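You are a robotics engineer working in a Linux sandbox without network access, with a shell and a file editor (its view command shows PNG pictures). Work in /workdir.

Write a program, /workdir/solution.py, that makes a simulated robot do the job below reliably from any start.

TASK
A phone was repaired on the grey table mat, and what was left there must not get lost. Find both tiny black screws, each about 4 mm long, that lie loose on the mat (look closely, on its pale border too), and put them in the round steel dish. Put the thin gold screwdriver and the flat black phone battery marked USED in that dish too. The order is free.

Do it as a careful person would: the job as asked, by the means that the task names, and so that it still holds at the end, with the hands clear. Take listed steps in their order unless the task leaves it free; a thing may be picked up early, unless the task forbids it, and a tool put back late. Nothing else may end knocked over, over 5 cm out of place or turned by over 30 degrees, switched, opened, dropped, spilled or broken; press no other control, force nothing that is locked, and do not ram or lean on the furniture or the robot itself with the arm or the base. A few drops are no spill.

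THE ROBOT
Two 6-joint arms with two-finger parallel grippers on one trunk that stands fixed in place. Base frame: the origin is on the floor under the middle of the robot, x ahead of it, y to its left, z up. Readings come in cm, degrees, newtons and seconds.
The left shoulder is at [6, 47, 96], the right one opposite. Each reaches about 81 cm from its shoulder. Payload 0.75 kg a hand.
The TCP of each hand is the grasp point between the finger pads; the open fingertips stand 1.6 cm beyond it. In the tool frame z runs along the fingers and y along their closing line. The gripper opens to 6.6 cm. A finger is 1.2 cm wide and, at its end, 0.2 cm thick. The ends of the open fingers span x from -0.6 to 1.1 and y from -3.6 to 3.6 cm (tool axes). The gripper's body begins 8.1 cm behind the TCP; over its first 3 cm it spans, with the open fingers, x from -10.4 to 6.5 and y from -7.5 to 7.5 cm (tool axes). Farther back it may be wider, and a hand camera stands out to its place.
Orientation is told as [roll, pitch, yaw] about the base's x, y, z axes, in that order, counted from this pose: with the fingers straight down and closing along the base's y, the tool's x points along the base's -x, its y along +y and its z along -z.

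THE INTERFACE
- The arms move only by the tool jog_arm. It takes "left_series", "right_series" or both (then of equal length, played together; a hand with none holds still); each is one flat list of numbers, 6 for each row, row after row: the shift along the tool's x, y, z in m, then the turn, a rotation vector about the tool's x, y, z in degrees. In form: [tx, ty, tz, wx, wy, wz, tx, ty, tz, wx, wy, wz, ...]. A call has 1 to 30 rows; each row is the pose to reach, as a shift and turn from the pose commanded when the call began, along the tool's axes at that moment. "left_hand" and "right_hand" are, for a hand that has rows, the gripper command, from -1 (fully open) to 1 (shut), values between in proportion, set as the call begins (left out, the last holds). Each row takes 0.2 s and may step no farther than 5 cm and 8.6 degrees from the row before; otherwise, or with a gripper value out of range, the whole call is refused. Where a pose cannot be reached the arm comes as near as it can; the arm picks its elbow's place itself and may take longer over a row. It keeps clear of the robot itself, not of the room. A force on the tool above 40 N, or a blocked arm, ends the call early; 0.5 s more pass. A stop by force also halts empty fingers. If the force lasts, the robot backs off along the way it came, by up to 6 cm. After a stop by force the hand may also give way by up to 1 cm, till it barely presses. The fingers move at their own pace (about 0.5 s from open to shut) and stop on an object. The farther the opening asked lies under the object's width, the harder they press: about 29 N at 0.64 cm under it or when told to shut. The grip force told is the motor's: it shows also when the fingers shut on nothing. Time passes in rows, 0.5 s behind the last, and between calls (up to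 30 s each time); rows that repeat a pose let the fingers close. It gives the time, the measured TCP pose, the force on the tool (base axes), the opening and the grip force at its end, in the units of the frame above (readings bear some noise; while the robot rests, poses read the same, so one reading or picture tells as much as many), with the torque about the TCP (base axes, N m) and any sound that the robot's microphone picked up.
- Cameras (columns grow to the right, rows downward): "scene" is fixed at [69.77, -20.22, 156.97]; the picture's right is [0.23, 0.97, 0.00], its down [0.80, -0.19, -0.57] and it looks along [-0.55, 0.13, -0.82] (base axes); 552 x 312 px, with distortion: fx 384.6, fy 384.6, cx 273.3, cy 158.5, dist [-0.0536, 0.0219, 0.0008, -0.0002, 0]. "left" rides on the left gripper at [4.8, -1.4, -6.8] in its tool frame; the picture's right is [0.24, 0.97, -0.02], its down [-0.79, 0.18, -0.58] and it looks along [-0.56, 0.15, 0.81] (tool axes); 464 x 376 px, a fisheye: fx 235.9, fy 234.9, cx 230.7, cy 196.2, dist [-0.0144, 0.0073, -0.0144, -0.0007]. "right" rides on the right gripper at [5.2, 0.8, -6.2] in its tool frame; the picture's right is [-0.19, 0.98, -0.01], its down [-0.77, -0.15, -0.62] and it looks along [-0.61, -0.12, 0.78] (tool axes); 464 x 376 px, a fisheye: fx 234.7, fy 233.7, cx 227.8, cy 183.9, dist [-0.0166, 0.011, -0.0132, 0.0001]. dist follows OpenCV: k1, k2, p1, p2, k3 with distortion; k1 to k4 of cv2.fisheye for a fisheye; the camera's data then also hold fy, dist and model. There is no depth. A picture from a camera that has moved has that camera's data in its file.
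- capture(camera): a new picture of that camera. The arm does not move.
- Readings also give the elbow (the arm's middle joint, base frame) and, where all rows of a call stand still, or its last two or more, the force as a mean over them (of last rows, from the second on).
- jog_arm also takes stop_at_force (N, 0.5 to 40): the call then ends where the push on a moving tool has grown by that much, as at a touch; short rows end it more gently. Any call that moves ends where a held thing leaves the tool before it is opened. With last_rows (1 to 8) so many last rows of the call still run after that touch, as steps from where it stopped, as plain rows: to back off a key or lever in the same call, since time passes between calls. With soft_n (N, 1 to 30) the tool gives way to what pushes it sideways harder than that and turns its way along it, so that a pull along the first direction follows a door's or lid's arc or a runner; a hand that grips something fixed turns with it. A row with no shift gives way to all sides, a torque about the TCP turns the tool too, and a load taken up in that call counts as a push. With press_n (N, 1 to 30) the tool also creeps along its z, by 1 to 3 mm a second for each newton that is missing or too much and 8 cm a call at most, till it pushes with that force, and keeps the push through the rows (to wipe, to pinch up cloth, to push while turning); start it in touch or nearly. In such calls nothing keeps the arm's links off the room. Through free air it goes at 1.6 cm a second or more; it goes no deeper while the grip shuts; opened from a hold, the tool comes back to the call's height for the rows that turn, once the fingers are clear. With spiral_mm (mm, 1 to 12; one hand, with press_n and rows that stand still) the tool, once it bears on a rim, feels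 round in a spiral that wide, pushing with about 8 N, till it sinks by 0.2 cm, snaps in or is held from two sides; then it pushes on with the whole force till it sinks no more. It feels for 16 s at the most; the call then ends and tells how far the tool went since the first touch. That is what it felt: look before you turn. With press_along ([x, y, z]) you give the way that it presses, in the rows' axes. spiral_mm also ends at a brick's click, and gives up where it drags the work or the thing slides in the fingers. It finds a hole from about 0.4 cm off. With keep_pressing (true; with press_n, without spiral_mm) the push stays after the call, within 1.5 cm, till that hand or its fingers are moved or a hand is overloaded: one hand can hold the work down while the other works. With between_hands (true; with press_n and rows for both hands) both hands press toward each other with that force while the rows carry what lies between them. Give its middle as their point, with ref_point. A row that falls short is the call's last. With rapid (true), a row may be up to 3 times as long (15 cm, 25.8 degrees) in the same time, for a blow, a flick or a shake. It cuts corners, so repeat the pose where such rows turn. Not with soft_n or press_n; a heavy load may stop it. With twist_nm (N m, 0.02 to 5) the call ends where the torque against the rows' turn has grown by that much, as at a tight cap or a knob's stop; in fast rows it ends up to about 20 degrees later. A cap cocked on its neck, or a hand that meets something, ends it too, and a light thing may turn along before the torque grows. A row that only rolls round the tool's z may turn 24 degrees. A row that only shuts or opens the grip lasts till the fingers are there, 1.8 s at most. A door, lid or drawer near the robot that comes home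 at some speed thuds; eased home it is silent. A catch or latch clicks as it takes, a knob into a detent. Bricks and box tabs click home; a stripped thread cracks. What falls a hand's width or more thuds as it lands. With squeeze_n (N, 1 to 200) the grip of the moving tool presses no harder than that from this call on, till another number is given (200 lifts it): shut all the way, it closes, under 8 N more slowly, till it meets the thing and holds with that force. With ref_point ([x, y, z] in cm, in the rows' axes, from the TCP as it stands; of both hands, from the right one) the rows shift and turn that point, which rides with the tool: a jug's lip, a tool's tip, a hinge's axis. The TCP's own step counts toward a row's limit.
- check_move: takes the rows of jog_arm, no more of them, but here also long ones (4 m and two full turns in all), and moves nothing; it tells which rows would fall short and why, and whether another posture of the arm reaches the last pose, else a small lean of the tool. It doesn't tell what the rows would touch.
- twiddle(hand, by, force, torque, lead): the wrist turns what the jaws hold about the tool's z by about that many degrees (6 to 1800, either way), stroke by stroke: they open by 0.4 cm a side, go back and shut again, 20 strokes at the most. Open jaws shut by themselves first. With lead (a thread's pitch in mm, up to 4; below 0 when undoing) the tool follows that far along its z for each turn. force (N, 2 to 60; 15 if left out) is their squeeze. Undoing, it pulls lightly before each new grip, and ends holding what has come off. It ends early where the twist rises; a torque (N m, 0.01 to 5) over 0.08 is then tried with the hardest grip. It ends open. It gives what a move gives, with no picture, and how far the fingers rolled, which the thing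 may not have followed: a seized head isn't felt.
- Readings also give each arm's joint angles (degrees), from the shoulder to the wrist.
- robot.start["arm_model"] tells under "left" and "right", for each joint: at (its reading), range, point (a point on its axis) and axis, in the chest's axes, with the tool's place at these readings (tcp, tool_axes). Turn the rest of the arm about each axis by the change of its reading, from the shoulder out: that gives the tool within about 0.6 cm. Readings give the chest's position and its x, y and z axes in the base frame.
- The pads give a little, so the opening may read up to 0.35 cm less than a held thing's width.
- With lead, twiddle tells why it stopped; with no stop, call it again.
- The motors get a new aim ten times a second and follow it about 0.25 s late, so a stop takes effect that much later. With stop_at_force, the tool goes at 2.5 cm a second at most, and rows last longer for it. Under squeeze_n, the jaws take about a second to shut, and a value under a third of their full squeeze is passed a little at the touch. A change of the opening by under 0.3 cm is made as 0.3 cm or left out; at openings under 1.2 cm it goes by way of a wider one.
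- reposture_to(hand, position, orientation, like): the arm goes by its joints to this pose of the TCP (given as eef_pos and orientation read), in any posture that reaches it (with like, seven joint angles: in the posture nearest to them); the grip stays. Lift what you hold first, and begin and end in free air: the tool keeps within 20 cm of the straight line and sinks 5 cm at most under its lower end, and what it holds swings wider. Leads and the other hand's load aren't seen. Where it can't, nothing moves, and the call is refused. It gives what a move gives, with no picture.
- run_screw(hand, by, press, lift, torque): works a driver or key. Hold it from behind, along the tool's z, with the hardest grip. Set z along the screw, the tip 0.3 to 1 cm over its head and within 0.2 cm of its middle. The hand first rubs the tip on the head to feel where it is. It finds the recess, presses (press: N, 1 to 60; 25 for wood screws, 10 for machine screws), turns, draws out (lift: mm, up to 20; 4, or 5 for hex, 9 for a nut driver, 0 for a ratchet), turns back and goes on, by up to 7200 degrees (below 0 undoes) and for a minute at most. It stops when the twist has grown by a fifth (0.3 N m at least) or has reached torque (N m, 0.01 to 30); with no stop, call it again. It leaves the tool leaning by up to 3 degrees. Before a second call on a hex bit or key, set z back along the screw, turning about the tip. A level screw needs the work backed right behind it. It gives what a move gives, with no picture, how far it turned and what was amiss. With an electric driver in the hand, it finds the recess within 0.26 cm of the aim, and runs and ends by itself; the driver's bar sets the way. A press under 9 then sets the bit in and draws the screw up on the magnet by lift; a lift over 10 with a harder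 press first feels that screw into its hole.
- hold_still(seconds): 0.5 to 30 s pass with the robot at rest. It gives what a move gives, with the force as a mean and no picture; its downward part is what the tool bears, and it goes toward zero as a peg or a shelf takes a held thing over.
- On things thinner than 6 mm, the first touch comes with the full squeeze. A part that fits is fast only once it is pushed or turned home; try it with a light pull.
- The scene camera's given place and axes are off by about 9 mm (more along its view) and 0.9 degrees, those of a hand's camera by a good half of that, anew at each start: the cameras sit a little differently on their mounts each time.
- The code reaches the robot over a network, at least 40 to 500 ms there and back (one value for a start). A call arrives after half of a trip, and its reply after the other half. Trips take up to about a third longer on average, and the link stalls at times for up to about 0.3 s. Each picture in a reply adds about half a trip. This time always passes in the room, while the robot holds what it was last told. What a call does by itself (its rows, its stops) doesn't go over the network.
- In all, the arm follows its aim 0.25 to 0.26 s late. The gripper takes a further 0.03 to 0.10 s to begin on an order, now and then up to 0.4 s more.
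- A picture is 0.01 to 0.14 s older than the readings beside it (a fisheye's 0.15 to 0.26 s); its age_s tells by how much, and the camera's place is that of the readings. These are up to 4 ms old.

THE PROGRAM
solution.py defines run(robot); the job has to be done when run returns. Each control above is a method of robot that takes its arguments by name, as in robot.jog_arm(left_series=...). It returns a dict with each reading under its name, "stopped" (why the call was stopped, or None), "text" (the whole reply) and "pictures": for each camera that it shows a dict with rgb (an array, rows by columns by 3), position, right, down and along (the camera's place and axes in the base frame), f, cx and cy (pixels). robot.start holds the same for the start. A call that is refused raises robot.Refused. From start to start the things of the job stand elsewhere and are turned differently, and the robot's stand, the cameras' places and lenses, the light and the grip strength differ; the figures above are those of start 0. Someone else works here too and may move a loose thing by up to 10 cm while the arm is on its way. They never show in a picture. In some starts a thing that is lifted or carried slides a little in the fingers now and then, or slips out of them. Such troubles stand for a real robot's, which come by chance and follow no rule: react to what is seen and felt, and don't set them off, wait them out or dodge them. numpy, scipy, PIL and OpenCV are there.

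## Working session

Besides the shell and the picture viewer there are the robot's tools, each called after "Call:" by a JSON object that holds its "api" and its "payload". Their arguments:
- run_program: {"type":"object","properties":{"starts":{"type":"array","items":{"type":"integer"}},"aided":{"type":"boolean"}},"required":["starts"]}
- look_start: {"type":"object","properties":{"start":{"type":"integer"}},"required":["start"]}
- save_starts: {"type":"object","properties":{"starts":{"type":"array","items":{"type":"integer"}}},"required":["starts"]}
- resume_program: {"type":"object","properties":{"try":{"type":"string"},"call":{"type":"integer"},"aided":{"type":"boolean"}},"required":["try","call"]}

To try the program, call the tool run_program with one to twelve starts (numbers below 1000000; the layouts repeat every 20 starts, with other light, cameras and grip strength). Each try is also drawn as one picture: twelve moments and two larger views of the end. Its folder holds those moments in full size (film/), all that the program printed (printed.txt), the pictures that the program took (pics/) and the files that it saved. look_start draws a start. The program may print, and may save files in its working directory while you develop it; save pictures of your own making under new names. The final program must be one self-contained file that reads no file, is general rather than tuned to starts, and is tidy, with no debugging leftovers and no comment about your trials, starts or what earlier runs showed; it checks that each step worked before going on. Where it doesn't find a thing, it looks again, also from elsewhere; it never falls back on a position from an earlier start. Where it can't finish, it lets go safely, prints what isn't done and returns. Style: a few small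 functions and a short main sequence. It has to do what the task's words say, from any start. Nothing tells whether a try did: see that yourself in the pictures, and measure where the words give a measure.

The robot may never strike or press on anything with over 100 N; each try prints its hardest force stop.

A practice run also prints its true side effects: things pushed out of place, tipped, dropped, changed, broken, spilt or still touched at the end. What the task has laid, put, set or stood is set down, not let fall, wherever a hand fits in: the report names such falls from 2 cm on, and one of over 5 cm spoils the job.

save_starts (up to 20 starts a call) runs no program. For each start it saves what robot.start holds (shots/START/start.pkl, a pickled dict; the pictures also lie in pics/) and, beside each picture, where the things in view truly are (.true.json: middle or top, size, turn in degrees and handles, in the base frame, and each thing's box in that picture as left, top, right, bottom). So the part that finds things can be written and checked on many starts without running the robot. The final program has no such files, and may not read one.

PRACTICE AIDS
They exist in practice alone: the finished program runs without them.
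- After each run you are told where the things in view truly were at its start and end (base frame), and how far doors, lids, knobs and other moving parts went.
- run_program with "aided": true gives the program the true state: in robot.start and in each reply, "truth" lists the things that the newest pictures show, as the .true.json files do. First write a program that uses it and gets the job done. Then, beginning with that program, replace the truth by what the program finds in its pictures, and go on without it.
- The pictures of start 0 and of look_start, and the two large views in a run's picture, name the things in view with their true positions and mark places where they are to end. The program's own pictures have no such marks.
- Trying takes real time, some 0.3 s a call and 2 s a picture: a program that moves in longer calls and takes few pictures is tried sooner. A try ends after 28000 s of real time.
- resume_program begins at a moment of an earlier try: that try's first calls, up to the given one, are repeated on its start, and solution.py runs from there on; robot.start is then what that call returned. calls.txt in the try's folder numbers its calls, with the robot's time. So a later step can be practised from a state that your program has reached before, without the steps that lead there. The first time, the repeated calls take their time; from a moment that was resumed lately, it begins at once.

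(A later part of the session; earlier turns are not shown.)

Call:
{"api": "run_program", "payload": {"starts": [53,54,55,57,59,61,62,63,66,70,71,78]}}

```text
start 53: the program ran to its end; ended at 512 s after 285 calls; force stops 0; side effects: used phone battery was let fall 4 cm into its place; picture: runs/019_start53/film.png
truly, at the start (base frame, cm): steel parts dish middle [42.0, -4.2, 78.9], turned -60.0 degrees; precision screwdriver middle [35.0, 11.6, 77.3], turned -176.0 degrees; used phone battery middle [28.2, -20.4, 77.1], turned -134.0 degrees; screwdriver swivel cap middle [34.6, 17.0, 77.3], turned to -0.0 degrees (shut 0.0, open 360.0); table mat middle [45.7, 1.9, 76.8], turned -92.0 degrees; red glasses middle [44.9, 22.9, 78.8], turned -61.0 degrees; red glasses left arm middle [45.4, 22.7, 77.5], turned to -0.0 degrees (shut 0.0, open 84.0); red glasses right arm middle [45.1, 23.5, 77.3], turned to -0.0 degrees (shut 0.0, open 84.0); black glasses middle [52.1, 21.2, 78.7], turned -47.0 degrees; black glasses left arm middle [52.7, 21.1, 77.5], turned to -0.0 degrees (shut 0.0, open 84.0); black glasses right arm middle [52.3, 21.9, 77.3], turned to -0.0 degrees (shut 0.0, open 84.0); green phone middle [57.2, -1.6, 77.4], turned 176.0 degrees
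truly, at the end (base frame, cm): steel parts dish middle [42.0, -4.1, 78.9], turned -60.0 degrees; precision screwdriver middle [42.5, -2.1, 79.0], turned -84.0 degrees; used phone battery middle [41.3, -4.9, 78.6], turned -16.0 degrees; red glasses middle [44.9, 22.9, 78.8], turned -61.0 degrees; red glasses right arm middle [45.1, 23.5, 77.3], turned to -0.0 degrees (shut 0.0, open 84.0); red glasses left arm middle [45.4, 22.7, 77.5], turned to -0.0 degrees (shut 0.0, open 84.0); black glasses middle [52.2, 21.2, 78.7], turned -47.0 degrees; black glasses right arm middle [52.3, 21.9, 77.3], turned to -0.0 degrees (shut 0.0, open 84.0)
truly, parts that move: screwdriver swivel cap turns from 0 (shut) to 360 (open) degrees: -0 at the start, -0.6 to -0 on the way, -0.6 at the end; red glasses left arm turns from 0 (shut) to 84 (open) degrees: -0 at the start, -0 to -0 on the way, -0 at the end; red glasses right arm turns from 0 (shut) to 84 (open) degrees: -0 at the start, -0 to -0 on the way, -0 at the end; black glasses left arm turns from 0 (shut) to 84 (open) degrees: -0 at the start, -0 to -0 on the way, -0 at the end; black glasses right arm turns from 0 (shut) to 84 (open) degrees: -0 at the start, -0 to -0 on the way, -0 at the end; phone volume rocker turns from 0 (shut) to 3 (open) degrees: -0 at the start, -0 to -0 on the way, 0 at the end; phone power button slides from 0 (shut) to 1 (open) mm: -0 at the start, -0 to -0 on the way, -0 at the end; glasses case lid turns from 0 (shut) to 95 (open) degrees: -0 at the start, -0 to -0 on the way, -0 at the end
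the battery is no longer where it was seen
the right hand has lost what it held
All four things are in the dish.

start 54: the program ran to its end; ended at 415 s after 241 calls; force stops 0; side effects: none; picture: runs/019_start54/film.png
truly, at the start (base frame, cm): steel parts dish middle [39.6, 5.4, 78.3], turned -136.0 degrees; precision screwdriver middle [38.7, 16.2, 76.6], turned -71.0 degrees; used phone battery middle [41.0, -11.6, 76.3], turned 77.0 degrees; red glasses middle [46.8, 30.1, 78.1], turned -54.0 degrees; table mat middle [50.1, 9.4, 76.1], turned -85.0 degrees; red glasses left arm middle [47.3, 30.0, 76.8], turned to -0.0 degrees (shut 0.0, open 84.0); red glasses right arm middle [47.0, 30.8, 76.6], turned to -0.0 degrees (shut 0.0, open 84.0); black glasses middle [54.2, 29.2, 78.1], turned -41.0 degrees; black glasses left arm middle [54.8, 29.3, 76.8], turned to -0.0 degrees (shut 0.0, open 84.0); black glasses right arm middle [54.3, 30.0, 76.6], turned to -0.0 degrees (shut 0.0, open 84.0); green phone middle [62.0, 7.3, 76.7], turned -177.0 degrees
truly, at the end (base frame, cm): steel parts dish middle [39.6, 5.4, 78.3], turned -136.0 degrees; precision screwdriver middle [39.7, 5.3, 78.4], turned -141.0 degrees; used phone battery middle [39.1, 5.6, 77.8], turned 148.0 degrees; red glasses middle [46.8, 30.1, 78.1], turned -54.0 degrees; red glasses right arm middle [47.0, 30.8, 76.6], turned to -0.0 degrees (shut 0.0, open 84.0); red glasses left arm middle [47.3, 30.0, 76.8], turned to -0.0 degrees (shut 0.0, open 84.0); black glasses middle [54.2, 29.2, 78.1], turned -41.0 degrees; black glasses right arm middle [54.3, 30.0, 76.6], turned to -0.0 degrees (shut 0.0, open 84.0); black glasses left arm middle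 [54.8, 29.3, 76.8], turned to -0.0 degrees (shut 0.0, open 84.0)
truly, parts that move: red glasses left arm turns from 0 (shut) to 84 (open) degrees: -0 at the start, -0 to -0 on the way, -0 at the end; red glasses right arm turns from 0 (shut) to 84 (open) degrees: -0 at the start, -0 to -0 on the way, -0 at the end; black glasses left arm turns from 0 (shut) to 84 (open) degrees: -0 at the start, -0 to -0 on the way, -0 at the end; black glasses right arm turns from 0 (shut) to 84 (open) degrees: -0 at the start, -0 to -0 on the way, -0 at the end; screwdriver swivel cap turns from 0 (shut) to 360 (open) degrees: -0 at the start, -1.1 to -0 on the way, -1.1 at the end; phone volume rocker turns from 0 (shut) to 3 (open) degrees: 0 at the start, 0 to 0 on the way, 0 at the end; glasses case lid turns from 0 (shut) to 95 (open) degrees: -0 at the start, -0 to -0 on the way, -0 at the end
All four things are in the dish.

start 55: the program ran to its end; ended at 15 s after 13 calls; force stops 1, the hardest at 40 N; side effects: none; picture: runs/019_start55/film.png
truly, at the start (base frame, cm): steel parts dish middle [50.8, -59.1, 78.6], turned -86.0 degrees; precision screwdriver middle [64.5, -44.3, 76.7], turned -136.0 degrees; used phone battery middle [40.9, -72.3, 76.5], turned -125.0 degrees
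truly, at the end (base frame, cm): steel parts dish middle [50.8, -59.1, 78.6], turned -86.0 degrees; precision screwdriver middle [64.5, -44.3, 76.7], turned -136.0 degrees; used phone battery middle [40.9, -72.3, 76.5], turned -125.0 degrees
the left arm: stopped in row 6 (left hand): the force on the tool passed its limit at 40 N (the readings are from after the stop); the commanded pose is now the measured one
Not done: screw, screw, battery, screwdriver

start 57: the program ran to its end; ended at 367 s after 250 calls; force stops 0; side effects: none; picture: runs/019_start57/film.png
truly, at the start (base frame, cm): steel parts dish middle [41.9, -2.9, 78.8], turned -117.0 degrees; precision screwdriver middle [35.1, 16.8, 77.2], turned 64.0 degrees; used phone battery middle [43.1, -19.2, 76.9], turned 10.0 degrees; table mat middle [48.1, 7.4, 76.7], turned -85.0 degrees; red glasses middle [44.9, 28.2, 78.6], turned -54.0 degrees; red glasses left arm middle [45.4, 28.0, 77.4], turned to -0.0 degrees (shut 0.0, open 84.0); red glasses right arm middle [45.0, 28.8, 77.2], turned to -0.0 degrees (shut 0.0, open 84.0); black glasses middle [52.3, 27.2, 78.6], turned -41.0 degrees; black glasses left arm middle [52.9, 27.3, 77.3], turned to -0.0 degrees (shut 0.0, open 84.0); black glasses right arm middle [52.4, 27.9, 77.2], turned to -0.0 degrees (shut 0.0, open 84.0); green phone middle [59.9, 5.2, 77.3], turned -177.0 degrees
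truly, at the end (base frame, cm): steel parts dish middle [41.9, -2.9, 78.8], turned -117.0 degrees; precision screwdriver middle [41.1, -0.9, 78.9], turned -56.0 degrees; used phone battery middle [41.5, -2.5, 78.3], turned -40.0 degrees
truly, parts that move: red glasses left arm turns from 0 (shut) to 84 (open) degrees: -0 at the start, -0 to -0 on the way, -0 at the end; red glasses right arm turns from 0 (shut) to 84 (open) degrees: -0 at the start, -0 to -0 on the way, -0 at the end; black glasses left arm turns from 0 (shut) to 84 (open) degrees: -0 at the start, -0 to -0 on the way, -0 at the end; black glasses right arm turns from 0 (shut) to 84 (open) degrees: -0 at the start, -0 to -0 on the way, -0 at the end; screwdriver swivel cap turns from 0 (shut) to 360 (open) degrees: 0 at the start, 0 to 0 on the way, 0 at the end; glasses case lid turns from 0 (shut) to 95 (open) degrees: -0 at the start, -0 to -0 on the way, -0 at the end; phone power button slides from 0 (shut) to 1 (open) mm: -0 at the start, -0 to -0 on the way, -0 at the end; phone volume rocker turns from 0 (shut) to 3 (open) degrees: 0 at the start, 0 to 0 on the way, 0 at the end
All four things are in the dish.

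start 59: the program ran to its end; ended at 1528 s after 963 calls; force stops 0; side effects: tiny screw was let fall 3 cm into its place; picture: runs/019_start59/film.png
truly, at the start (base frame, cm): steel parts dish middle [40.8, -6.9, 80.0], turned 14.0 degrees; precision screwdriver middle [35.5, 8.6, 78.3], turned -24.0 degrees; used phone battery middle [32.0, -24.9, 78.1], turned -33.0 degrees; screwdriver swivel cap middle [33.3, 3.6, 78.3], turned to -0.0 degrees (shut 0.0, open 360.0); table mat middle [45.6, -0.7, 77.8], turned -95.0 degrees; red glasses middle [46.1, 20.3, 79.9], turned -64.0 degrees; red glasses left arm middle [46.5, 20.1, 78.6], turned to -0.0 degrees (shut 0.0, open 84.0); red glasses right arm middle [46.3, 20.9, 78.4], turned to -0.0 degrees (shut 0.0, open 84.0); green phone middle [56.9, -4.9, 78.4], turned 173.0 degrees; black glasses middle [53.2, 18.1, 79.8], turned -51.0 degrees; black glasses left arm middle [53.7, 18.0, 78.5], turned to -0.0 degrees (shut 0.0, open 84.0); black glasses right arm middle [53.4, 18.8, 78.4], turned to -0.0 degrees (shut 0.0, open 84.0)
truly, at the end (base frame, cm): steel parts dish middle [40.7, -6.8, 80.0], turned 14.0 degrees; precision screwdriver middle [40.4, -6.4, 80.0], turned 122.0 degrees; used phone battery middle [40.6, -6.5, 79.5], turned -41.0 degrees; red glasses middle [46.1, 20.3, 79.9], turned -64.0 degrees; red glasses right arm middle [46.3, 20.9, 78.4], turned to -0.0 degrees (shut 0.0, open 84.0); red glasses left arm middle [46.5, 20.1, 78.6], turned to -0.0 degrees (shut 0.0, open 84.0)
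truly, parts that move: screwdriver swivel cap turns from 0 (shut) to 360 (open) degrees: -0 at the start, -0.5 to -0 on the way, -0.5 at the end; red glasses left arm turns from 0 (shut) to 84 (open) degrees: -0 at the start, -0 to -0 on the way, -0 at the end; red glasses right arm turns from 0 (shut) to 84 (open) degrees: -0 at the start, -0 to -0 on the way, -0 at the end; black glasses left arm turns from 0 (shut) to 84 (open) degrees: -0 at the start, -0 to -0 on the way, -0 at the end; black glasses right arm turns from 0 (shut) to 84 (open) degrees: -0 at the start, -0 to -0 on the way, -0 at the end; phone volume rocker turns from 0 (shut) to 3 (open) degrees: -0 at the start, -0 to -0 on the way, 0 at the end; phone power button slides from 0 (shut) to 1 (open) mm: -0 at the start, -0 to -0 on the way, -0 at the end; glasses case lid turns from 0 (shut) to 95 (open) degrees: -0 at the start, -0 to -0 on the way, -0 at the end
the right hand has lost what it held
a screw was not found
a screw was not found
a screw was not found
a screw was not found
a screw was not found
Not done: screw

start 61: the program ran to its end; ended at 343 s after 235 calls; force stops 0; side effects: none; picture: runs/019_start61/film.png
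truly, at the start (base frame, cm): steel parts dish middle [36.3, 1.0, 79.0], turned 40.0 degrees; precision screwdriver middle [34.7, 17.1, 77.4], turned 128.0 degrees; used phone battery middle [33.9, -13.4, 77.2], turned 161.0 degrees; table mat middle [44.1, 4.8, 76.9], turned -92.0 degrees; red glasses middle [43.4, 25.8, 78.8], turned -61.0 degrees; red glasses left arm middle [43.9, 25.6, 77.6], turned to -0.0 degrees (shut 0.0, open 84.0); red glasses right arm middle [43.7, 26.4, 77.4], turned to -0.0 degrees (shut 0.0, open 84.0); black glasses middle [50.7, 24.0, 78.8], turned -48.0 degrees; black glasses left arm middle [51.2, 23.9, 77.6], turned to -0.0 degrees (shut 0.0, open 84.0); black glasses right arm middle [50.8, 24.7, 77.5], turned to -0.0 degrees (shut 0.0, open 84.0); green phone middle [55.6, 1.2, 77.5], turned 176.0 degrees
truly, at the end (base frame, cm): steel parts dish middle [36.3, 1.1, 79.0], turned 39.0 degrees; precision screwdriver middle [35.5, 1.9, 79.1], turned 33.0 degrees; used phone battery middle [36.0, 0.8, 78.5], turned 147.0 degrees; red glasses middle [43.4, 25.8, 78.8], turned -61.0 degrees; red glasses right arm middle [43.7, 26.4, 77.4], turned to -0.0 degrees (shut 0.0, open 84.0); red glasses left arm middle [43.9, 25.6, 77.6], turned to -0.0 degrees (shut 0.0, open 84.0); black glasses middle [50.7, 24.0, 78.8], turned -48.0 degrees; black glasses right arm middle [50.8, 24.7, 77.5], turned to -0.0 degrees (shut 0.0, open 84.0); black glasses left arm middle [51.2, 23.9, 77.6], turned to -0.0 degrees (shut 0.0, open 84.0)
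truly, parts that move: red glasses left arm turns from 0 (shut) to 84 (open) degrees: -0 at the start, -0 to -0 on the way, -0 at the end; red glasses right arm turns from 0 (shut) to 84 (open) degrees: -0 at the start, -0 to -0 on the way, -0 at the end; black glasses left arm turns from 0 (shut) to 84 (open) degrees: -0 at the start, -0 to -0 on the way, -0 at the end; black glasses right arm turns from 0 (shut) to 84 (open) degrees: -0 at the start, -0 to -0 on the way, -0 at the end; screwdriver swivel cap turns from 0 (shut) to 360 (open) degrees: -0 at the start, -0 to -0 on the way, 0 at the end; phone volume rocker turns from 0 (shut) to 3 (open) degrees: 0 at the start, 0 to 0 on the way, 0 at the end; glasses case lid turns from 0 (shut) to 95 (open) degrees: -0 at the start, -0 to -0 on the way, -0 at the end
All four things are in the dish.

start 62: the program ran to its end; ended at 409 s after 278 calls; force stops 0; side effects: none; picture: runs/019_start62/film.png
truly, at the start (base frame, cm): steel parts dish middle [44.9, -9.3, 79.3], turned 141.0 degrees; precision screwdriver middle [38.5, 12.8, 77.4], turned -57.0 degrees; used phone battery middle [34.2, -24.6, 77.2], turned 88.0 degrees; screwdriver swivel cap middle [33.9, 9.9, 77.4], turned to -0.0 degrees (shut 0.0, open 360.0); table mat middle [49.4, 1.5, 76.9], turned -95.0 degrees; red glasses middle [49.7, 22.5, 78.9], turned -64.0 degrees; red glasses left arm middle [50.1, 22.2, 77.6], turned to -0.0 degrees (shut 0.0, open 84.0); red glasses right arm middle [50.0, 23.1, 77.5], turned to -0.0 degrees (shut 0.0, open 84.0); black glasses middle [56.8, 20.3, 78.9], turned -51.0 degrees; black glasses left arm middle [57.4, 20.2, 77.6], turned to -0.0 degrees (shut 0.0,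 open 84.0); green phone middle [60.7, -2.6, 77.5], turned 173.0 degrees; black glasses right arm middle [57.0, 21.0, 77.5], turned to -0.0 degrees (shut 0.0, open 84.0)
truly, at the end (base frame, cm): steel parts dish middle [44.8, -9.1, 79.3], turned 140.0 degrees; precision screwdriver middle [45.1, -7.7, 79.3], turned -82.0 degrees; used phone battery middle [45.4, -8.6, 78.7], turned 134.0 degrees; red glasses middle [49.7, 22.5, 78.9], turned -64.0 degrees; red glasses right arm middle [50.0, 23.1, 77.5], turned to -0.0 degrees (shut 0.0, open 84.0); red glasses left arm middle [50.1, 22.2, 77.6], turned to -0.0 degrees (shut 0.0, open 84.0)
truly, parts that move: screwdriver swivel cap turns from 0 (shut) to 360 (open) degrees: -0 at the start, -11.1 to -0 on the way, -11.1 at the end; red glasses left arm turns from 0 (shut) to 84 (open) degrees: -0 at the start, -0 to -0 on the way, -0 at the end; red glasses right arm turns from 0 (shut) to 84 (open) degrees: -0 at the start, -0 to -0 on the way, -0 at the end; black glasses left arm turns from 0 (shut) to 84 (open) degrees: -0 at the start, -0 to -0 on the way, -0 at the end; black glasses right arm turns from 0 (shut) to 84 (open) degrees: -0 at the start, -0 to -0 on the way, -0 at the end; phone volume rocker turns from 0 (shut) to 3 (open) degrees: 0 at the start, 0 to 0 on the way, 0 at the end; phone power button slides from 0 (shut) to 1 (open) mm: -0 at the start, -0 to -0 on the way, -0 at the end; glasses case lid turns from 0 (shut) to 95 (open) degrees: -0 at the start, -0 to -0 on the way, -0 at the end
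All four things are in the dish.

start 63: the program ran to its end; ended at 459 s after 277 calls; force stops 0; side effects: none; picture: runs/019_start63/film.png
truly, at the start (base frame, cm): steel parts dish middle [38.4, 3.4, 78.8], turned 93.0 degrees; precision screwdriver middle [30.5, 21.4, 77.0], turned 10.0 degrees; used phone battery middle [43.8, -10.5, 76.8], turned -6.0 degrees; screwdriver swivel cap middle [31.5, 16.0, 77.0], turned to -0.0 degrees (shut 0.0, open 360.0); table mat middle [41.0, 12.4, 76.5], turned -89.0 degrees; red glasses middle [39.2, 33.4, 78.4], turned -58.0 degrees; red glasses left arm middle [39.6, 33.2, 77.2], turned to -0.0 degrees (shut 0.0, open 84.0); green phone middle [52.7, 9.5, 77.1], turned 179.0 degrees; black glasses middle [46.5, 31.9, 78.5], turned -45.0 degrees; red glasses right arm middle [39.3, 34.0, 77.1], turned to -0.0 degrees (shut 0.0, open 84.0); black glasses left arm middle [47.1, 32.0, 77.2], turned to -0.0 degrees (shut 0.0, open 84.0); black glasses right arm middle [46.6, 32.7, 77.1], turned to -0.0 degrees (shut 0.0, open 84.0)
truly, at the end (base frame, cm): steel parts dish middle [38.5, 3.4, 78.8], turned 92.0 degrees; precision screwdriver middle [37.3, 4.5, 78.8], turned 36.0 degrees; used phone battery middle [37.9, 3.6, 78.2], turned 148.0 degrees; red glasses middle [39.2, 33.4, 78.4], turned -58.0 degrees; red glasses right arm middle [39.4, 34.0, 77.1], turned to -0.0 degrees (shut 0.0, open 84.0); red glasses left arm middle [39.6, 33.2, 77.2], turned to -0.0 degrees (shut 0.0, open 84.0); black glasses middle [46.5, 31.9, 78.5], turned -45.0 degrees; black glasses right arm middle [46.6, 32.7, 77.1], turned to -0.0 degrees (shut 0.0, open 84.0); black glasses left arm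 middle [47.1, 32.0, 77.2], turned to -0.0 degrees (shut 0.0, open 84.0); glasses case lid middle [63.5, 51.5, 79.7], turned to -0.0 degrees (shut 0.0, open 95.0); glasses case middle [63.6, 51.5, 77.4], turned -89.0 degrees
truly, parts that move: screwdriver swivel cap turns from 0 (shut) to 360 (open) degrees: -0 at the start, -0 to 0.9 on the way, 0.9 at the end; red glasses left arm turns from 0 (shut) to 84 (open) degrees: -0 at the start, -0 to -0 on the way, -0 at the end; red glasses right arm turns from 0 (shut) to 84 (open) degrees: -0 at the start, -0 to -0 on the way, -0 at the end; black glasses left arm turns from 0 (shut) to 84 (open) degrees: -0 at the start, -0 to -0 on the way, -0 at the end; black glasses right arm turns from 0 (shut) to 84 (open) degrees: -0 at the start, -0 to -0 on the way, -0 at the end; glasses case lid turns from 0 (shut) to 95 (open) degrees: -0 at the start, -0 to -0 on the way, -0 at the end; phone volume rocker turns from 0 (shut) to 3 (open) degrees: -0 at the start, -0 to -0 on the way, 0 at the end; phone power button slides from 0 (shut) to 1 (open) mm: -0 at the start, -0 to -0 on the way, -0 at the end
the battery is no longer where it was seen
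All four things are in the dish.

start 66: the program ran to its end; ended at 460 s after 282 calls; force stops 0; side effects: none; picture: runs/019_start66/film.png
truly, at the start (base frame, cm): steel parts dish middle [44.6, 9.3, 79.1], turned -87.0 degrees; precision screwdriver middle [36.9, 20.2, 77.5], turned -145.0 degrees; used phone battery middle [36.6, -15.6, 77.2], turned 97.0 degrees; table mat middle [49.9, 9.5, 77.0], turned -83.0 degrees; red glasses middle [46.1, 30.1, 78.9], turned -53.0 degrees; red glasses left arm middle [46.6, 30.0, 77.7], turned to -0.0 degrees (shut 0.0, open 84.0); red glasses right arm middle [46.2, 30.8, 77.5], turned to -0.0 degrees (shut 0.0, open 84.0); black glasses middle [53.5, 29.4, 79.0], turned -39.0 degrees; black glasses left arm middle [54.1, 29.5, 77.7], turned to -0.0 degrees (shut 0.0, open 84.0); black glasses right arm middle [53.6, 30.2, 77.5], turned to -0.0 degrees (shut 0.0, open 84.0); green phone middle [61.8, 7.6, 77.6], turned -176.0 degrees
truly, at the end (base frame, cm): steel parts dish middle [44.4, 9.3, 79.1], turned -85.0 degrees; precision screwdriver middle [44.5, 8.9, 79.3], turned -134.0 degrees; used phone battery middle [44.1, 9.4, 78.7], turned 147.0 degrees; red glasses middle [46.1, 30.1, 78.9], turned -53.0 degrees; red glasses right arm middle [46.3, 30.8, 77.5], turned to -0.0 degrees (shut 0.0, open 84.0); red glasses left arm middle [46.6, 30.0, 77.7], turned to -0.0 degrees (shut 0.0, open 84.0); black glasses middle [53.5, 29.4, 79.0], turned -39.0 degrees; black glasses right arm middle [53.6, 30.2, 77.5], turned to -0.0 degrees (shut 0.0, open 84.0); black glasses left arm middle [54.1, 29.5, 77.7], turned to -0.0 degrees (shut 0.0, open 84.0)
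truly, parts that move: red glasses left arm turns from 0 (shut) to 84 (open) degrees: -0 at the start, -0 to -0 on the way, -0 at the end; red glasses right arm turns from 0 (shut) to 84 (open) degrees: -0 at the start, -0 to -0 on the way, -0 at the end; black glasses left arm turns from 0 (shut) to 84 (open) degrees: -0 at the start, -0 to -0 on the way, -0 at the end; black glasses right arm turns from 0 (shut) to 84 (open) degrees: -0 at the start, -0 to -0 on the way, -0 at the end; screwdriver swivel cap turns from 0 (shut) to 360 (open) degrees: -0 at the start, -0 to 0.4 on the way, -0 at the end; glasses case lid turns from 0 (shut) to 95 (open) degrees: -0 at the start, -0 to -0 on the way, -0 at the end; phone power button slides from 0 (shut) to 1 (open) mm: -0 at the start, -0 to -0 on the way, -0 at the end; phone volume rocker turns from 0 (shut) to 3 (open) degrees: 0 at the start, 0 to 0 on the way, 0 at the end
All four things are in the dish.

start 70: the program ran to its end; ended at 528 s after 304 calls; force stops 0; side effects: none; picture: runs/019_start70/film.png
truly, at the start (base frame, cm): steel parts dish middle [44.5, -0.9, 80.0], turned 5.0 degrees; precision screwdriver middle [40.2, 18.7, 78.3], turned -178.0 degrees; used phone battery middle [47.6, -16.8, 78.1], turned 9.0 degrees; table mat middle [50.5, 5.5, 77.8], turned -94.0 degrees; red glasses middle [50.7, 26.5, 79.7], turned -63.0 degrees; phone volume rocker middle [57.3, -2.6, 78.5], turned to -0.0 degrees (shut 0.0, open 3.0); red glasses left arm middle [51.1, 26.3, 78.5], turned to -0.0 degrees (shut 0.0, open 84.0); red glasses right arm middle [50.9, 27.1, 78.4], turned to -0.0 degrees (shut 0.0, open 84.0); black glasses middle [57.8, 24.3, 79.7], turned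 -50.0 degrees; green phone middle [61.8, 1.4, 78.4], turned 173.0 degrees; charging plug middle [77.3, -20.6, 78.0], turned 2.0 degrees; black glasses left arm middle [58.4, 24.3, 78.5], turned to -0.0 degrees (shut 0.0, open 84.0); black glasses right arm middle [58.0, 25.0, 78.3], turned to -0.0 degrees (shut 0.0, open 84.0); white charging lead middle [81.6, -34.4, 78.3]
truly, at the end (base frame, cm): steel parts dish middle [44.5, -0.8, 80.0], turned 4.0 degrees; precision screwdriver middle [44.3, -0.7, 80.1], turned -141.0 degrees; used phone battery middle [44.1, -1.1, 79.5], turned 141.0 degrees; red glasses middle [50.7, 26.5, 79.7], turned -64.0 degrees; red glasses right arm middle [51.0, 27.1, 78.4], turned to -0.0 degrees (shut 0.0, open 84.0); red glasses left arm middle [51.1, 26.3, 78.5], turned to -0.0 degrees (shut 0.0, open 84.0); black glasses middle [57.9, 24.3, 79.7], turned -50.0 degrees; black glasses right arm middle [58.0, 25.0, 78.3], turned to -0.0 degrees (shut 0.0, open 84.0)
truly, parts that move: phone volume rocker turns from 0 (shut) to 3 (open) degrees: -0 at the start, -0 to -0 on the way, 0 at the end; red glasses left arm turns from 0 (shut) to 84 (open) degrees: -0 at the start, -0 to -0 on the way, -0 at the end; red glasses right arm turns from 0 (shut) to 84 (open) degrees: -0 at the start, -0 to -0 on the way, -0 at the end; black glasses left arm turns from 0 (shut) to 84 (open) degrees: -0 at the start, -0 to -0 on the way, -0 at the end; black glasses right arm turns from 0 (shut) to 84 (open) degrees: -0 at the start, -0 to -0 on the way, -0 at the end; screwdriver swivel cap turns from 0 (shut) to 360 (open) degrees: -0 at the start, -0 to 13.5 on the way, 13.1 at the end; glasses case lid turns from 0 (shut) to 95 (open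) degrees: -0 at the start, -0 to -0 on the way, -0 at the end; phone power button slides from 0 (shut) to 1 (open) mm: -0 at the start, -0 to -0 on the way, -0 at the end
All four things are in the dish.

start 71: the program ran to its end; ended at 336 s after 230 calls; force stops 0; side effects: none; picture: runs/019_start71/film.png
truly, at the start (base frame, cm): steel parts dish middle [38.9, 2.9, 80.0], turned -136.0 degrees; precision screwdriver middle [39.1, 15.6, 78.4], turned -110.0 degrees; used phone battery middle [35.9, -20.1, 78.2], turned -44.0 degrees; screwdriver swivel cap middle [34.0, 17.4, 78.4], turned to -0.0 degrees (shut 0.0, open 360.0); table mat middle [48.9, 5.3, 77.9], turned -88.0 degrees; red glasses middle [46.7, 26.2, 79.8], turned -57.0 degrees; red glasses left arm middle [47.2, 26.0, 78.6], turned to -0.0 degrees (shut 0.0, open 84.0); red glasses right arm middle [46.9, 26.8, 78.4], turned to -0.0 degrees (shut 0.0, open 84.0); black glasses middle [54.1, 24.9, 79.9], turned -44.0 degrees; black glasses left arm middle [54.7, 24.9, 78.6], turned to -0.0 degrees (shut 0.0, open 84.0); black glasses right arm middle [54.2, 25.7, 78.4], turned to -0.0 degrees (shut 0.0, open 84.0); green phone middle [60.7, 2.6, 78.5], turned -180.0 degrees
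truly, at the end (base frame, cm): steel parts dish middle [38.9, 2.9, 80.0], turned -135.0 degrees; precision screwdriver middle [38.7, 2.6, 80.1], turned -143.0 degrees; used phone battery middle [39.3, 2.2, 79.5], turned -33.0 degrees; red glasses middle [46.7, 26.2, 79.8], turned -57.0 degrees; red glasses right arm middle [46.9, 26.8, 78.4], turned to -0.0 degrees (shut 0.0, open 84.0); red glasses left arm middle [47.2, 26.0, 78.6], turned to -0.0 degrees (shut 0.0, open 84.0); black glasses middle [54.1, 24.9, 79.9], turned -44.0 degrees; black glasses right arm middle [54.2, 25.7, 78.4], turned to -0.0 degrees (shut 0.0, open 84.0); black glasses left arm middle [54.7, 24.9, 78.6], turned to -0.0 degrees (shut 0.0, open 84.0)
truly, parts that move: screwdriver swivel cap turns from 0 (shut) to 360 (open) degrees: -0 at the start, -0 to 0.2 on the way, 0.2 at the end; red glasses left arm turns from 0 (shut) to 84 (open) degrees: -0 at the start, -0 to -0 on the way, -0 at the end; red glasses right arm turns from 0 (shut) to 84 (open) degrees: -0 at the start, -0 to -0 on the way, -0 at the end; black glasses left arm turns from 0 (shut) to 84 (open) degrees: -0 at the start, -0 to -0 on the way, -0 at the end; black glasses right arm turns from 0 (shut) to 84 (open) degrees: -0 at the start, -0 to -0 on the way, -0 at the end; phone volume rocker turns from 0 (shut) to 3 (open) degrees: 0 at the start, 0 to 0 on the way, 0 at the end; glasses case lid turns from 0 (shut) to 95 (open) degrees: -0 at the start, -0 to -0 on the way, -0 at the end
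All four things are in the dish.

start 78: the program ran to its end; ended at 446 s after 291 calls; force stops 0; side effects: none; picture: runs/019_start78/film.png
truly, at the start (base frame, cm): steel parts dish middle [47.4, -7.7, 79.1], turned -5.0 degrees; precision screwdriver middle [39.2, 9.0, 77.5], turned 138.0 degrees; used phone battery middle [36.3, -22.6, 77.3], turned 21.0 degrees; table mat middle [49.3, -1.2, 77.0], turned -96.0 degrees; red glasses middle [50.2, 19.8, 79.0], turned -65.0 degrees; red glasses left arm middle [50.6, 19.6, 77.7], turned to -0.0 degrees (shut 0.0, open 84.0); red glasses right arm middle [50.4, 20.4, 77.6], turned to -0.0 degrees (shut 0.0, open 84.0); black glasses middle [57.2, 17.5, 79.0], turned -52.0 degrees; black glasses left arm middle [57.8, 17.4, 77.7], turned to -0.0 degrees (shut 0.0, open 84.0); black glasses right arm middle [57.4, 18.2, 77.6], turned to -0.0 degrees (shut 0.0, open 84.0); green phone middle [60.5, -5.6, 77.6], turned 172.0 degrees
truly, at the end (base frame, cm): steel parts dish middle [47.4, -7.6, 79.1], turned -5.0 degrees; precision screwdriver middle [48.0, -5.4, 79.2], turned -81.0 degrees; used phone battery middle [47.3, -7.4, 78.6], turned -47.0 degrees; red glasses middle [50.2, 19.8, 79.0], turned -65.0 degrees; red glasses right arm middle [50.4, 20.4, 77.6], turned to -0.0 degrees (shut 0.0, open 84.0); red glasses left arm middle [50.6, 19.6, 77.7], turned to -0.0 degrees (shut 0.0, open 84.0)
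truly, parts that move: red glasses left arm turns from 0 (shut) to 84 (open) degrees: -0 at the start, -0 to -0 on the way, -0 at the end; red glasses right arm turns from 0 (shut) to 84 (open) degrees: -0 at the start, -0 to -0 on the way, -0 at the end; black glasses left arm turns from 0 (shut) to 84 (open) degrees: -0 at the start, -0 to -0 on the way, -0 at the end; black glasses right arm turns from 0 (shut) to 84 (open) degrees: -0 at the start, -0 to -0 on the way, -0 at the end; screwdriver swivel cap turns from 0 (shut) to 360 (open) degrees: -0 at the start, -16 to -0 on the way, -8.3 at the end; spray button slides from 0 (shut) to 5 (open) mm: -0 at the start, -0 to -0 on the way, -0 at the end; phone volume rocker turns from 0 (shut) to 3 (open) degrees: 0 at the start, 0 to 0 on the way, 0 at the end; phone power button slides from 0 (shut) to 1 (open) mm: -0 at the start, -0 to -0 on the way, -0 at the end
the battery is no longer where it was seen
All four things are in the dish.
```

View /workdir/runs/019_start55/film.png

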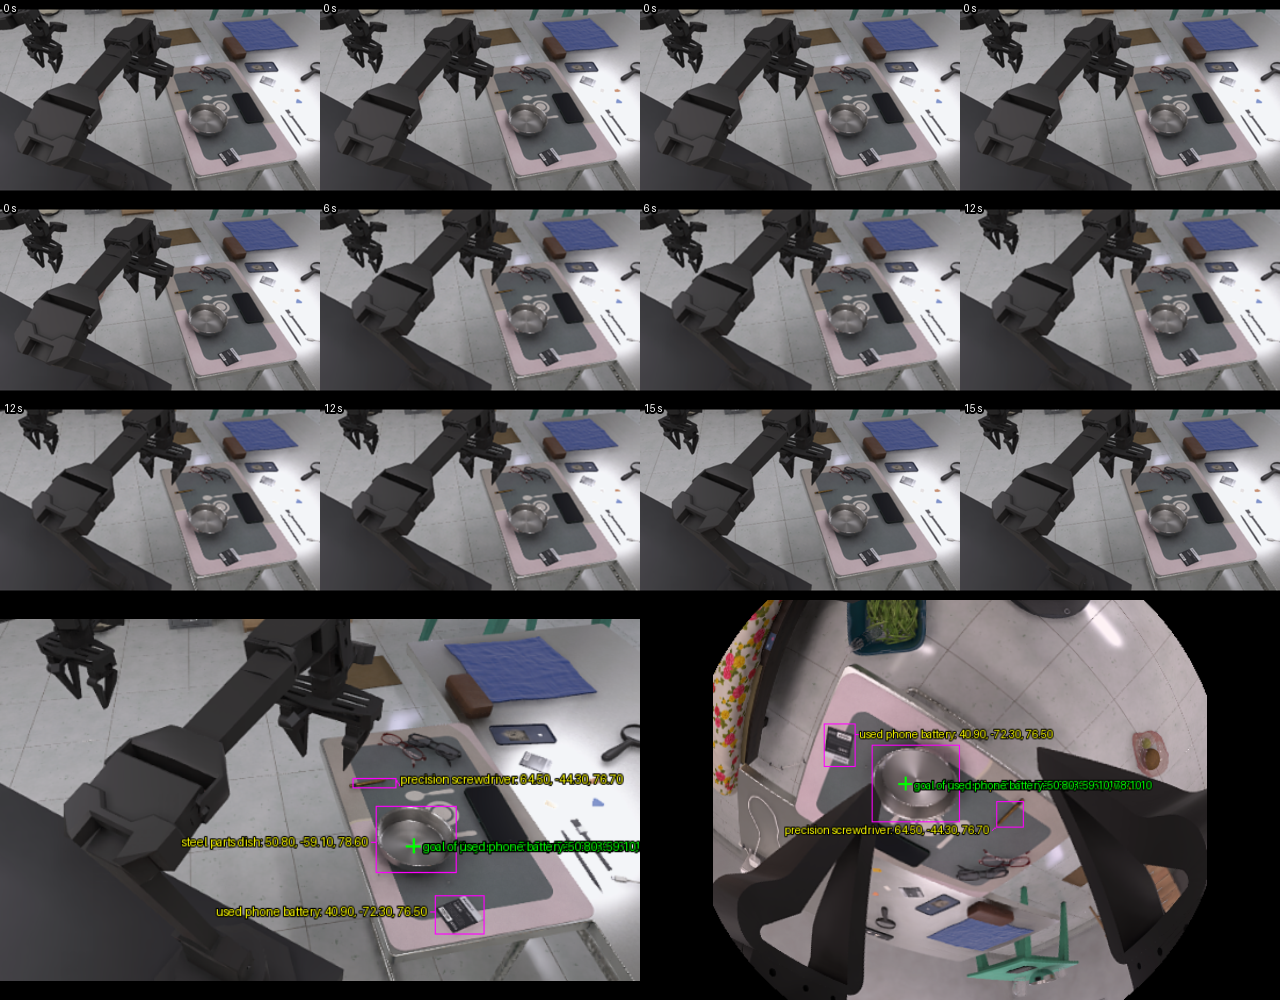

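```bash
cd /workdir && ls runs/019_start55 runs/019_start55/pics && cut -c1-600 runs/019_start55/calls.txt
```

```text
runs/019_start55:
calls.txt
film
film.png
pics
printed.txt
solution.py

runs/019_start55/pics:
000_left.json
000_left.png
000_right.json
000_right.png
000_scene.json
000_scene.png
001_scene.json
001_scene.png
002_left.json
002_left.png
003_right.json
003_right.png
004_right.json
004_right.png
005_left.json
005_left.png
1 0.1 s capture
2 0.2 s capture
3 0.3 s capture
4 2.1 s capture
5 3.1 s capture
6 6.2 s jog_arm
7 7.0 s reposture_to
8 8.3 s jog_arm
9 9.7 s jog_arm
10 12.0 s jog_arm
11 12.8 s reposture_to
12 14.1 s jog_arm
13 14.9 s reposture_to
```

Call:
{"api": "save_starts", "payload": {"starts": [55]}}

```text
shots/55: start.pkl, pics/000_scene.true.json, pics/000_right.true.json, pics/000_left.true.json
```

```bash
cd /workdir && cat build.sh && ls src my && cat my/debug.py && cat my/sub.py my/lg.py my/end.py
```

```text
#!/bin/bash
cd /workdir
if [ "$1" = final ]; then cat src/*.py | grep -v '  # dev$' > solution.py
else cat src/*.py my/debug.py $1 > solution.py; fi
python3 -m pyflakes solution.py 2>/dev/null; python3 -c "import ast;ast.parse(open('/workdir/solution.py').read())"; wc -l solution.py
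cat src/*.py | grep -v '  # dev$' | awk 'length>120{print "LONG: " $0}'
my:
a.png
b.png
base.py
calib.pkl
cam.py
debug.py
dev.py
end.py
find0.py
fit0.py
kin.py
lg.py
m_left0.png
m_left1.png
m_right0.png
m_right1.png
m_scene0.png
m_scene1.png
mat.npy
replay.py
src_ctx2
src_ctx3
sub.py
t1.py
t10.py
t11.py
t12.py
t13.py
t14.py
t15.py
t16.py
t17.py
t18.py
t19.py
t2.py
t20.py
t21.py
t22.py
t23.py
t3.py
t30.py
t31.py
t32.py
t33.py
t34.py
t4.py
t5.py
t6.py
t7.py
t8.py
tr.py
views.pkl
x1.py
x2.py

src:
a_geometry.py
b_views.py
c_hand.py
d_things.py
e_plan.py
f_job.py


# ======== dev only
import pickle, traceback, builtins
LOG, LINES = [], []
CLOCK = [0, 0, 0, 0]
def note(*a):
    LINES.append(' '.join(str(x) for x in a)); LOG.append(dict(what='note', a=[str(x) if isinstance(x, Exception) else x for x in a]))
def print(*a):
    builtins.print(str(a[0])[:900 if 'Trace' in str(a[0]) or 'File' in str(a[0]) else 100]); note('SAY', *a)
def finale(bench):
    for twisted in (-60, 30):
        bench.look_at(bench.dish, LOW + 1, twisted); LOG[-1]['tag'] = 'end'
    note('END', bench.dish.round(2), [(bench.dish[:2] + s).round(2) for s in bench.screws])
_look, _command, _run = Hand.look, Hand.command, run
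def look(self):
    before = self.tips(); v = _look(self); n = sum(l['what'] == 'view' for l in LOG)
    LINES.append(f'  view{n} call{CLOCK[0]} {self.side} m{v.matched} corr {(self.tips() - before)[:3, 3].round(2)} ff {self.fingers_found}')
    LOG.append(dict(what='view', lens=v.lens, pose=v.pose, clear=np.packbits(v.clear > 0), tips=self.tips(), opening=self.opening, side=self.side, tag='', call=CLOCK[0], truth=CLOCK[1]))
    return v
def command(self, path, **o):
    try: _command(self, path, **o)
    finally:
        t = self.tips()
        LINES.append(f'    call{CLOCK[0]} t{CLOCK[3]:.0f} {self.side[0]} n{len(path)} {t[:3, 3].round(2)} tilt {np.degrees(np.arccos(min(1, -t[2, 2]))):.0f} lag {(self.aim - self.joints).round(2)} el {self.joints[2]:.0f} fz {self.push} F {norm(CLOCK[2][self.side + "_ft_force"]):.0f} op {self.opening} {"G" if o else ""}')
Hand.look, Hand.command = look, command
class Spy:
    def __init__(s, r): s.r = r
    def __getattr__(s, k):
        f = getattr(s.r, k)
        if k in ('start', 'Refused'): return f
        def call(**a):
            CLOCK[0] += 1
            try: out = f(**a)
            except s.r.Refused as e: LINES.append(f'REFUSED {k} {e}'); raise
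            CLOCK[1] = out.get('truth')
            if 'left_ft_force' in out: CLOCK[2] = out; CLOCK[3] = out['time_s']
            if out.get('stopped'): LINES.append(f'STOP {k} ' + out['stopped'][:110])
            LINES.extend('SOUND ' + l for l in out['text'].split('\n') if 'sound' in l.lower() or 'heard' in l.lower())
            return out
        return call
def run(robot):
    np.set_printoptions(suppress=True, linewidth=200)
    try: _run(Spy(robot))
    except Exception: print(traceback.format_exc()[-900:])
    finally:
        open('trace.txt', 'w').write('\n'.join(LINES) + '\n'); pickle.dump(LOG, open('log.pkl', 'wb'))
def sub(p,*pairs):
    p='/workdir/src/'+p; s=open(p).read()
    for a,b in pairs:
        assert s.count(a)==1,(p,a); s=s.replace(a,b)
    open(p,'w').write(s)
from replay import *
def getlog(run):
    import os
    L=pickle.load(open(glob.glob(f'/workdir/runs/{run}/log.pkl')[-1],'rb')); V=[]
    for l in L:
        if l['what']=='view':
            v=View(l['lens']); v.pose=l['pose']; v.clear=np.unpackbits(l['clear'])[:v.grey.size].reshape(v.grey.shape).astype(np.float32)
            v.tips,v.tag,v.opening,v.side,v.truth,v.call=l['tips'],l['tag'],l['opening'],l['side'],l['truth'],l['call']; v.n=len(V); V.append(v)
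    return L,V
def crop(v,point=None,half=40,size=240,text='',gain=True):
    c=v.pixels(v.tips[:3,3] if point is None else np.array(point,float)); k=size/2/half
    im=cv2.warpAffine(v.rgb,np.array([[k,0,size/2-c[0]*k],[0,k,size/2-c[1]*k]]),(size,size),flags=cv2.INTER_CUBIC)
    if gain: im=255*(np.clip(im,0,255)/max(np.percentile(im,99.5),1))**.7
    im=np.ascontiguousarray(im,np.float32)
    for a,b in ((0,1),(0,-1),(1,0),(-1,0)): cv2.line(im,(size//2+a*size//2,size//2+b*size//2),(size//2+a*(size//2-10),size//2+b*(size//2-10)),(255,0,0))
    cv2.putText(im,f'{v.n} {v.tag} {text}',(2,12),0,.45,(255,255,0)); return im
if __name__=='__main__':
    import sys
    L,V=getlog(sys.argv[1])
    save('a.png',tile([cv2.putText(V[int(i)].rgb.copy(),i,(2,14),0,.5,(255,255,0)) for i in sys.argv[2:]],3))
from lg import *
import sys,os,re
T=[]
for d in sorted(glob.glob(f'/workdir/runs/{sys.argv[1]}_*'),key=lambda d:int(d.split('start')[1])):
    run=os.path.basename(d); L,V=getlog(run); N=[l['a'] for l in L if l['what']=='note']; txt=open(d+'/trace.txt').read()
    F=max(int(x) for x in re.findall(r' F (\d+)',txt)); sw=[a[2] for a in N if a[0]=='sweep']
    sh=lambda k:min([a[4]/max(a[5],.4) for a in N if a[0]=='sight' and a[1]==k][2:]+[9])
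    print(run[4:],'views',len(V),'F',F,'sweep',len(sw),[round(float(x),2) for x in sw if x>1.1],'speck',min([a[3] for a in N if a[0]=='speck' and a[1]>1]+[99]),'held',[a[2] for a in N if a[0]=='HELD'],
      'aim %.2f'%max([abs(a[2][:3]).max() for a in N if a[0]=='AIM']+[0]),'down %.2f'%max([abs(a[2][:3]).max() for a in N if a[0]=='DOWN']+[0]),'share %.2f %.2f %.2f'%(sh('dish'),sh('battery'),sh('screwdriver')),'DISH'*any(a[0][:4]=='DISH' for a in N),'SOUND'*('SOUND' in txt),'REFUSED'*('REFUSED' in txt))
    E=[a for a in N if a[0]=='END']
    if E:
        dish,S=E[0][1],E[0][2]; g=Grid(dish[:2]-7.5,dish[:2]+7.499,.05); z=dish_floor(dish)+.1
        for v in [v for v in V if v.tag=='end']:
            v.clear[:]=1; im=np.nan_to_num(v.from_above(v.rgb,g,z)); im=np.ascontiguousarray(255*(im/np.percentile(im,99))**.7,np.float32)
            for s in S: cv2.circle(im,tuple(int(x) for x in ((s-g.low)/g.cell)[::-1]),14,(255,0,0))
            T.append(cv2.putText(im,run[9:],(2,14),0,.5,(255,255,0)))
if T: save('a.png',tile(T,4) if len(T)<=8 else cv2.resize(tile(T,6),None,fx=.8,fy=.8,interpolation=cv2.INTER_AREA))
```

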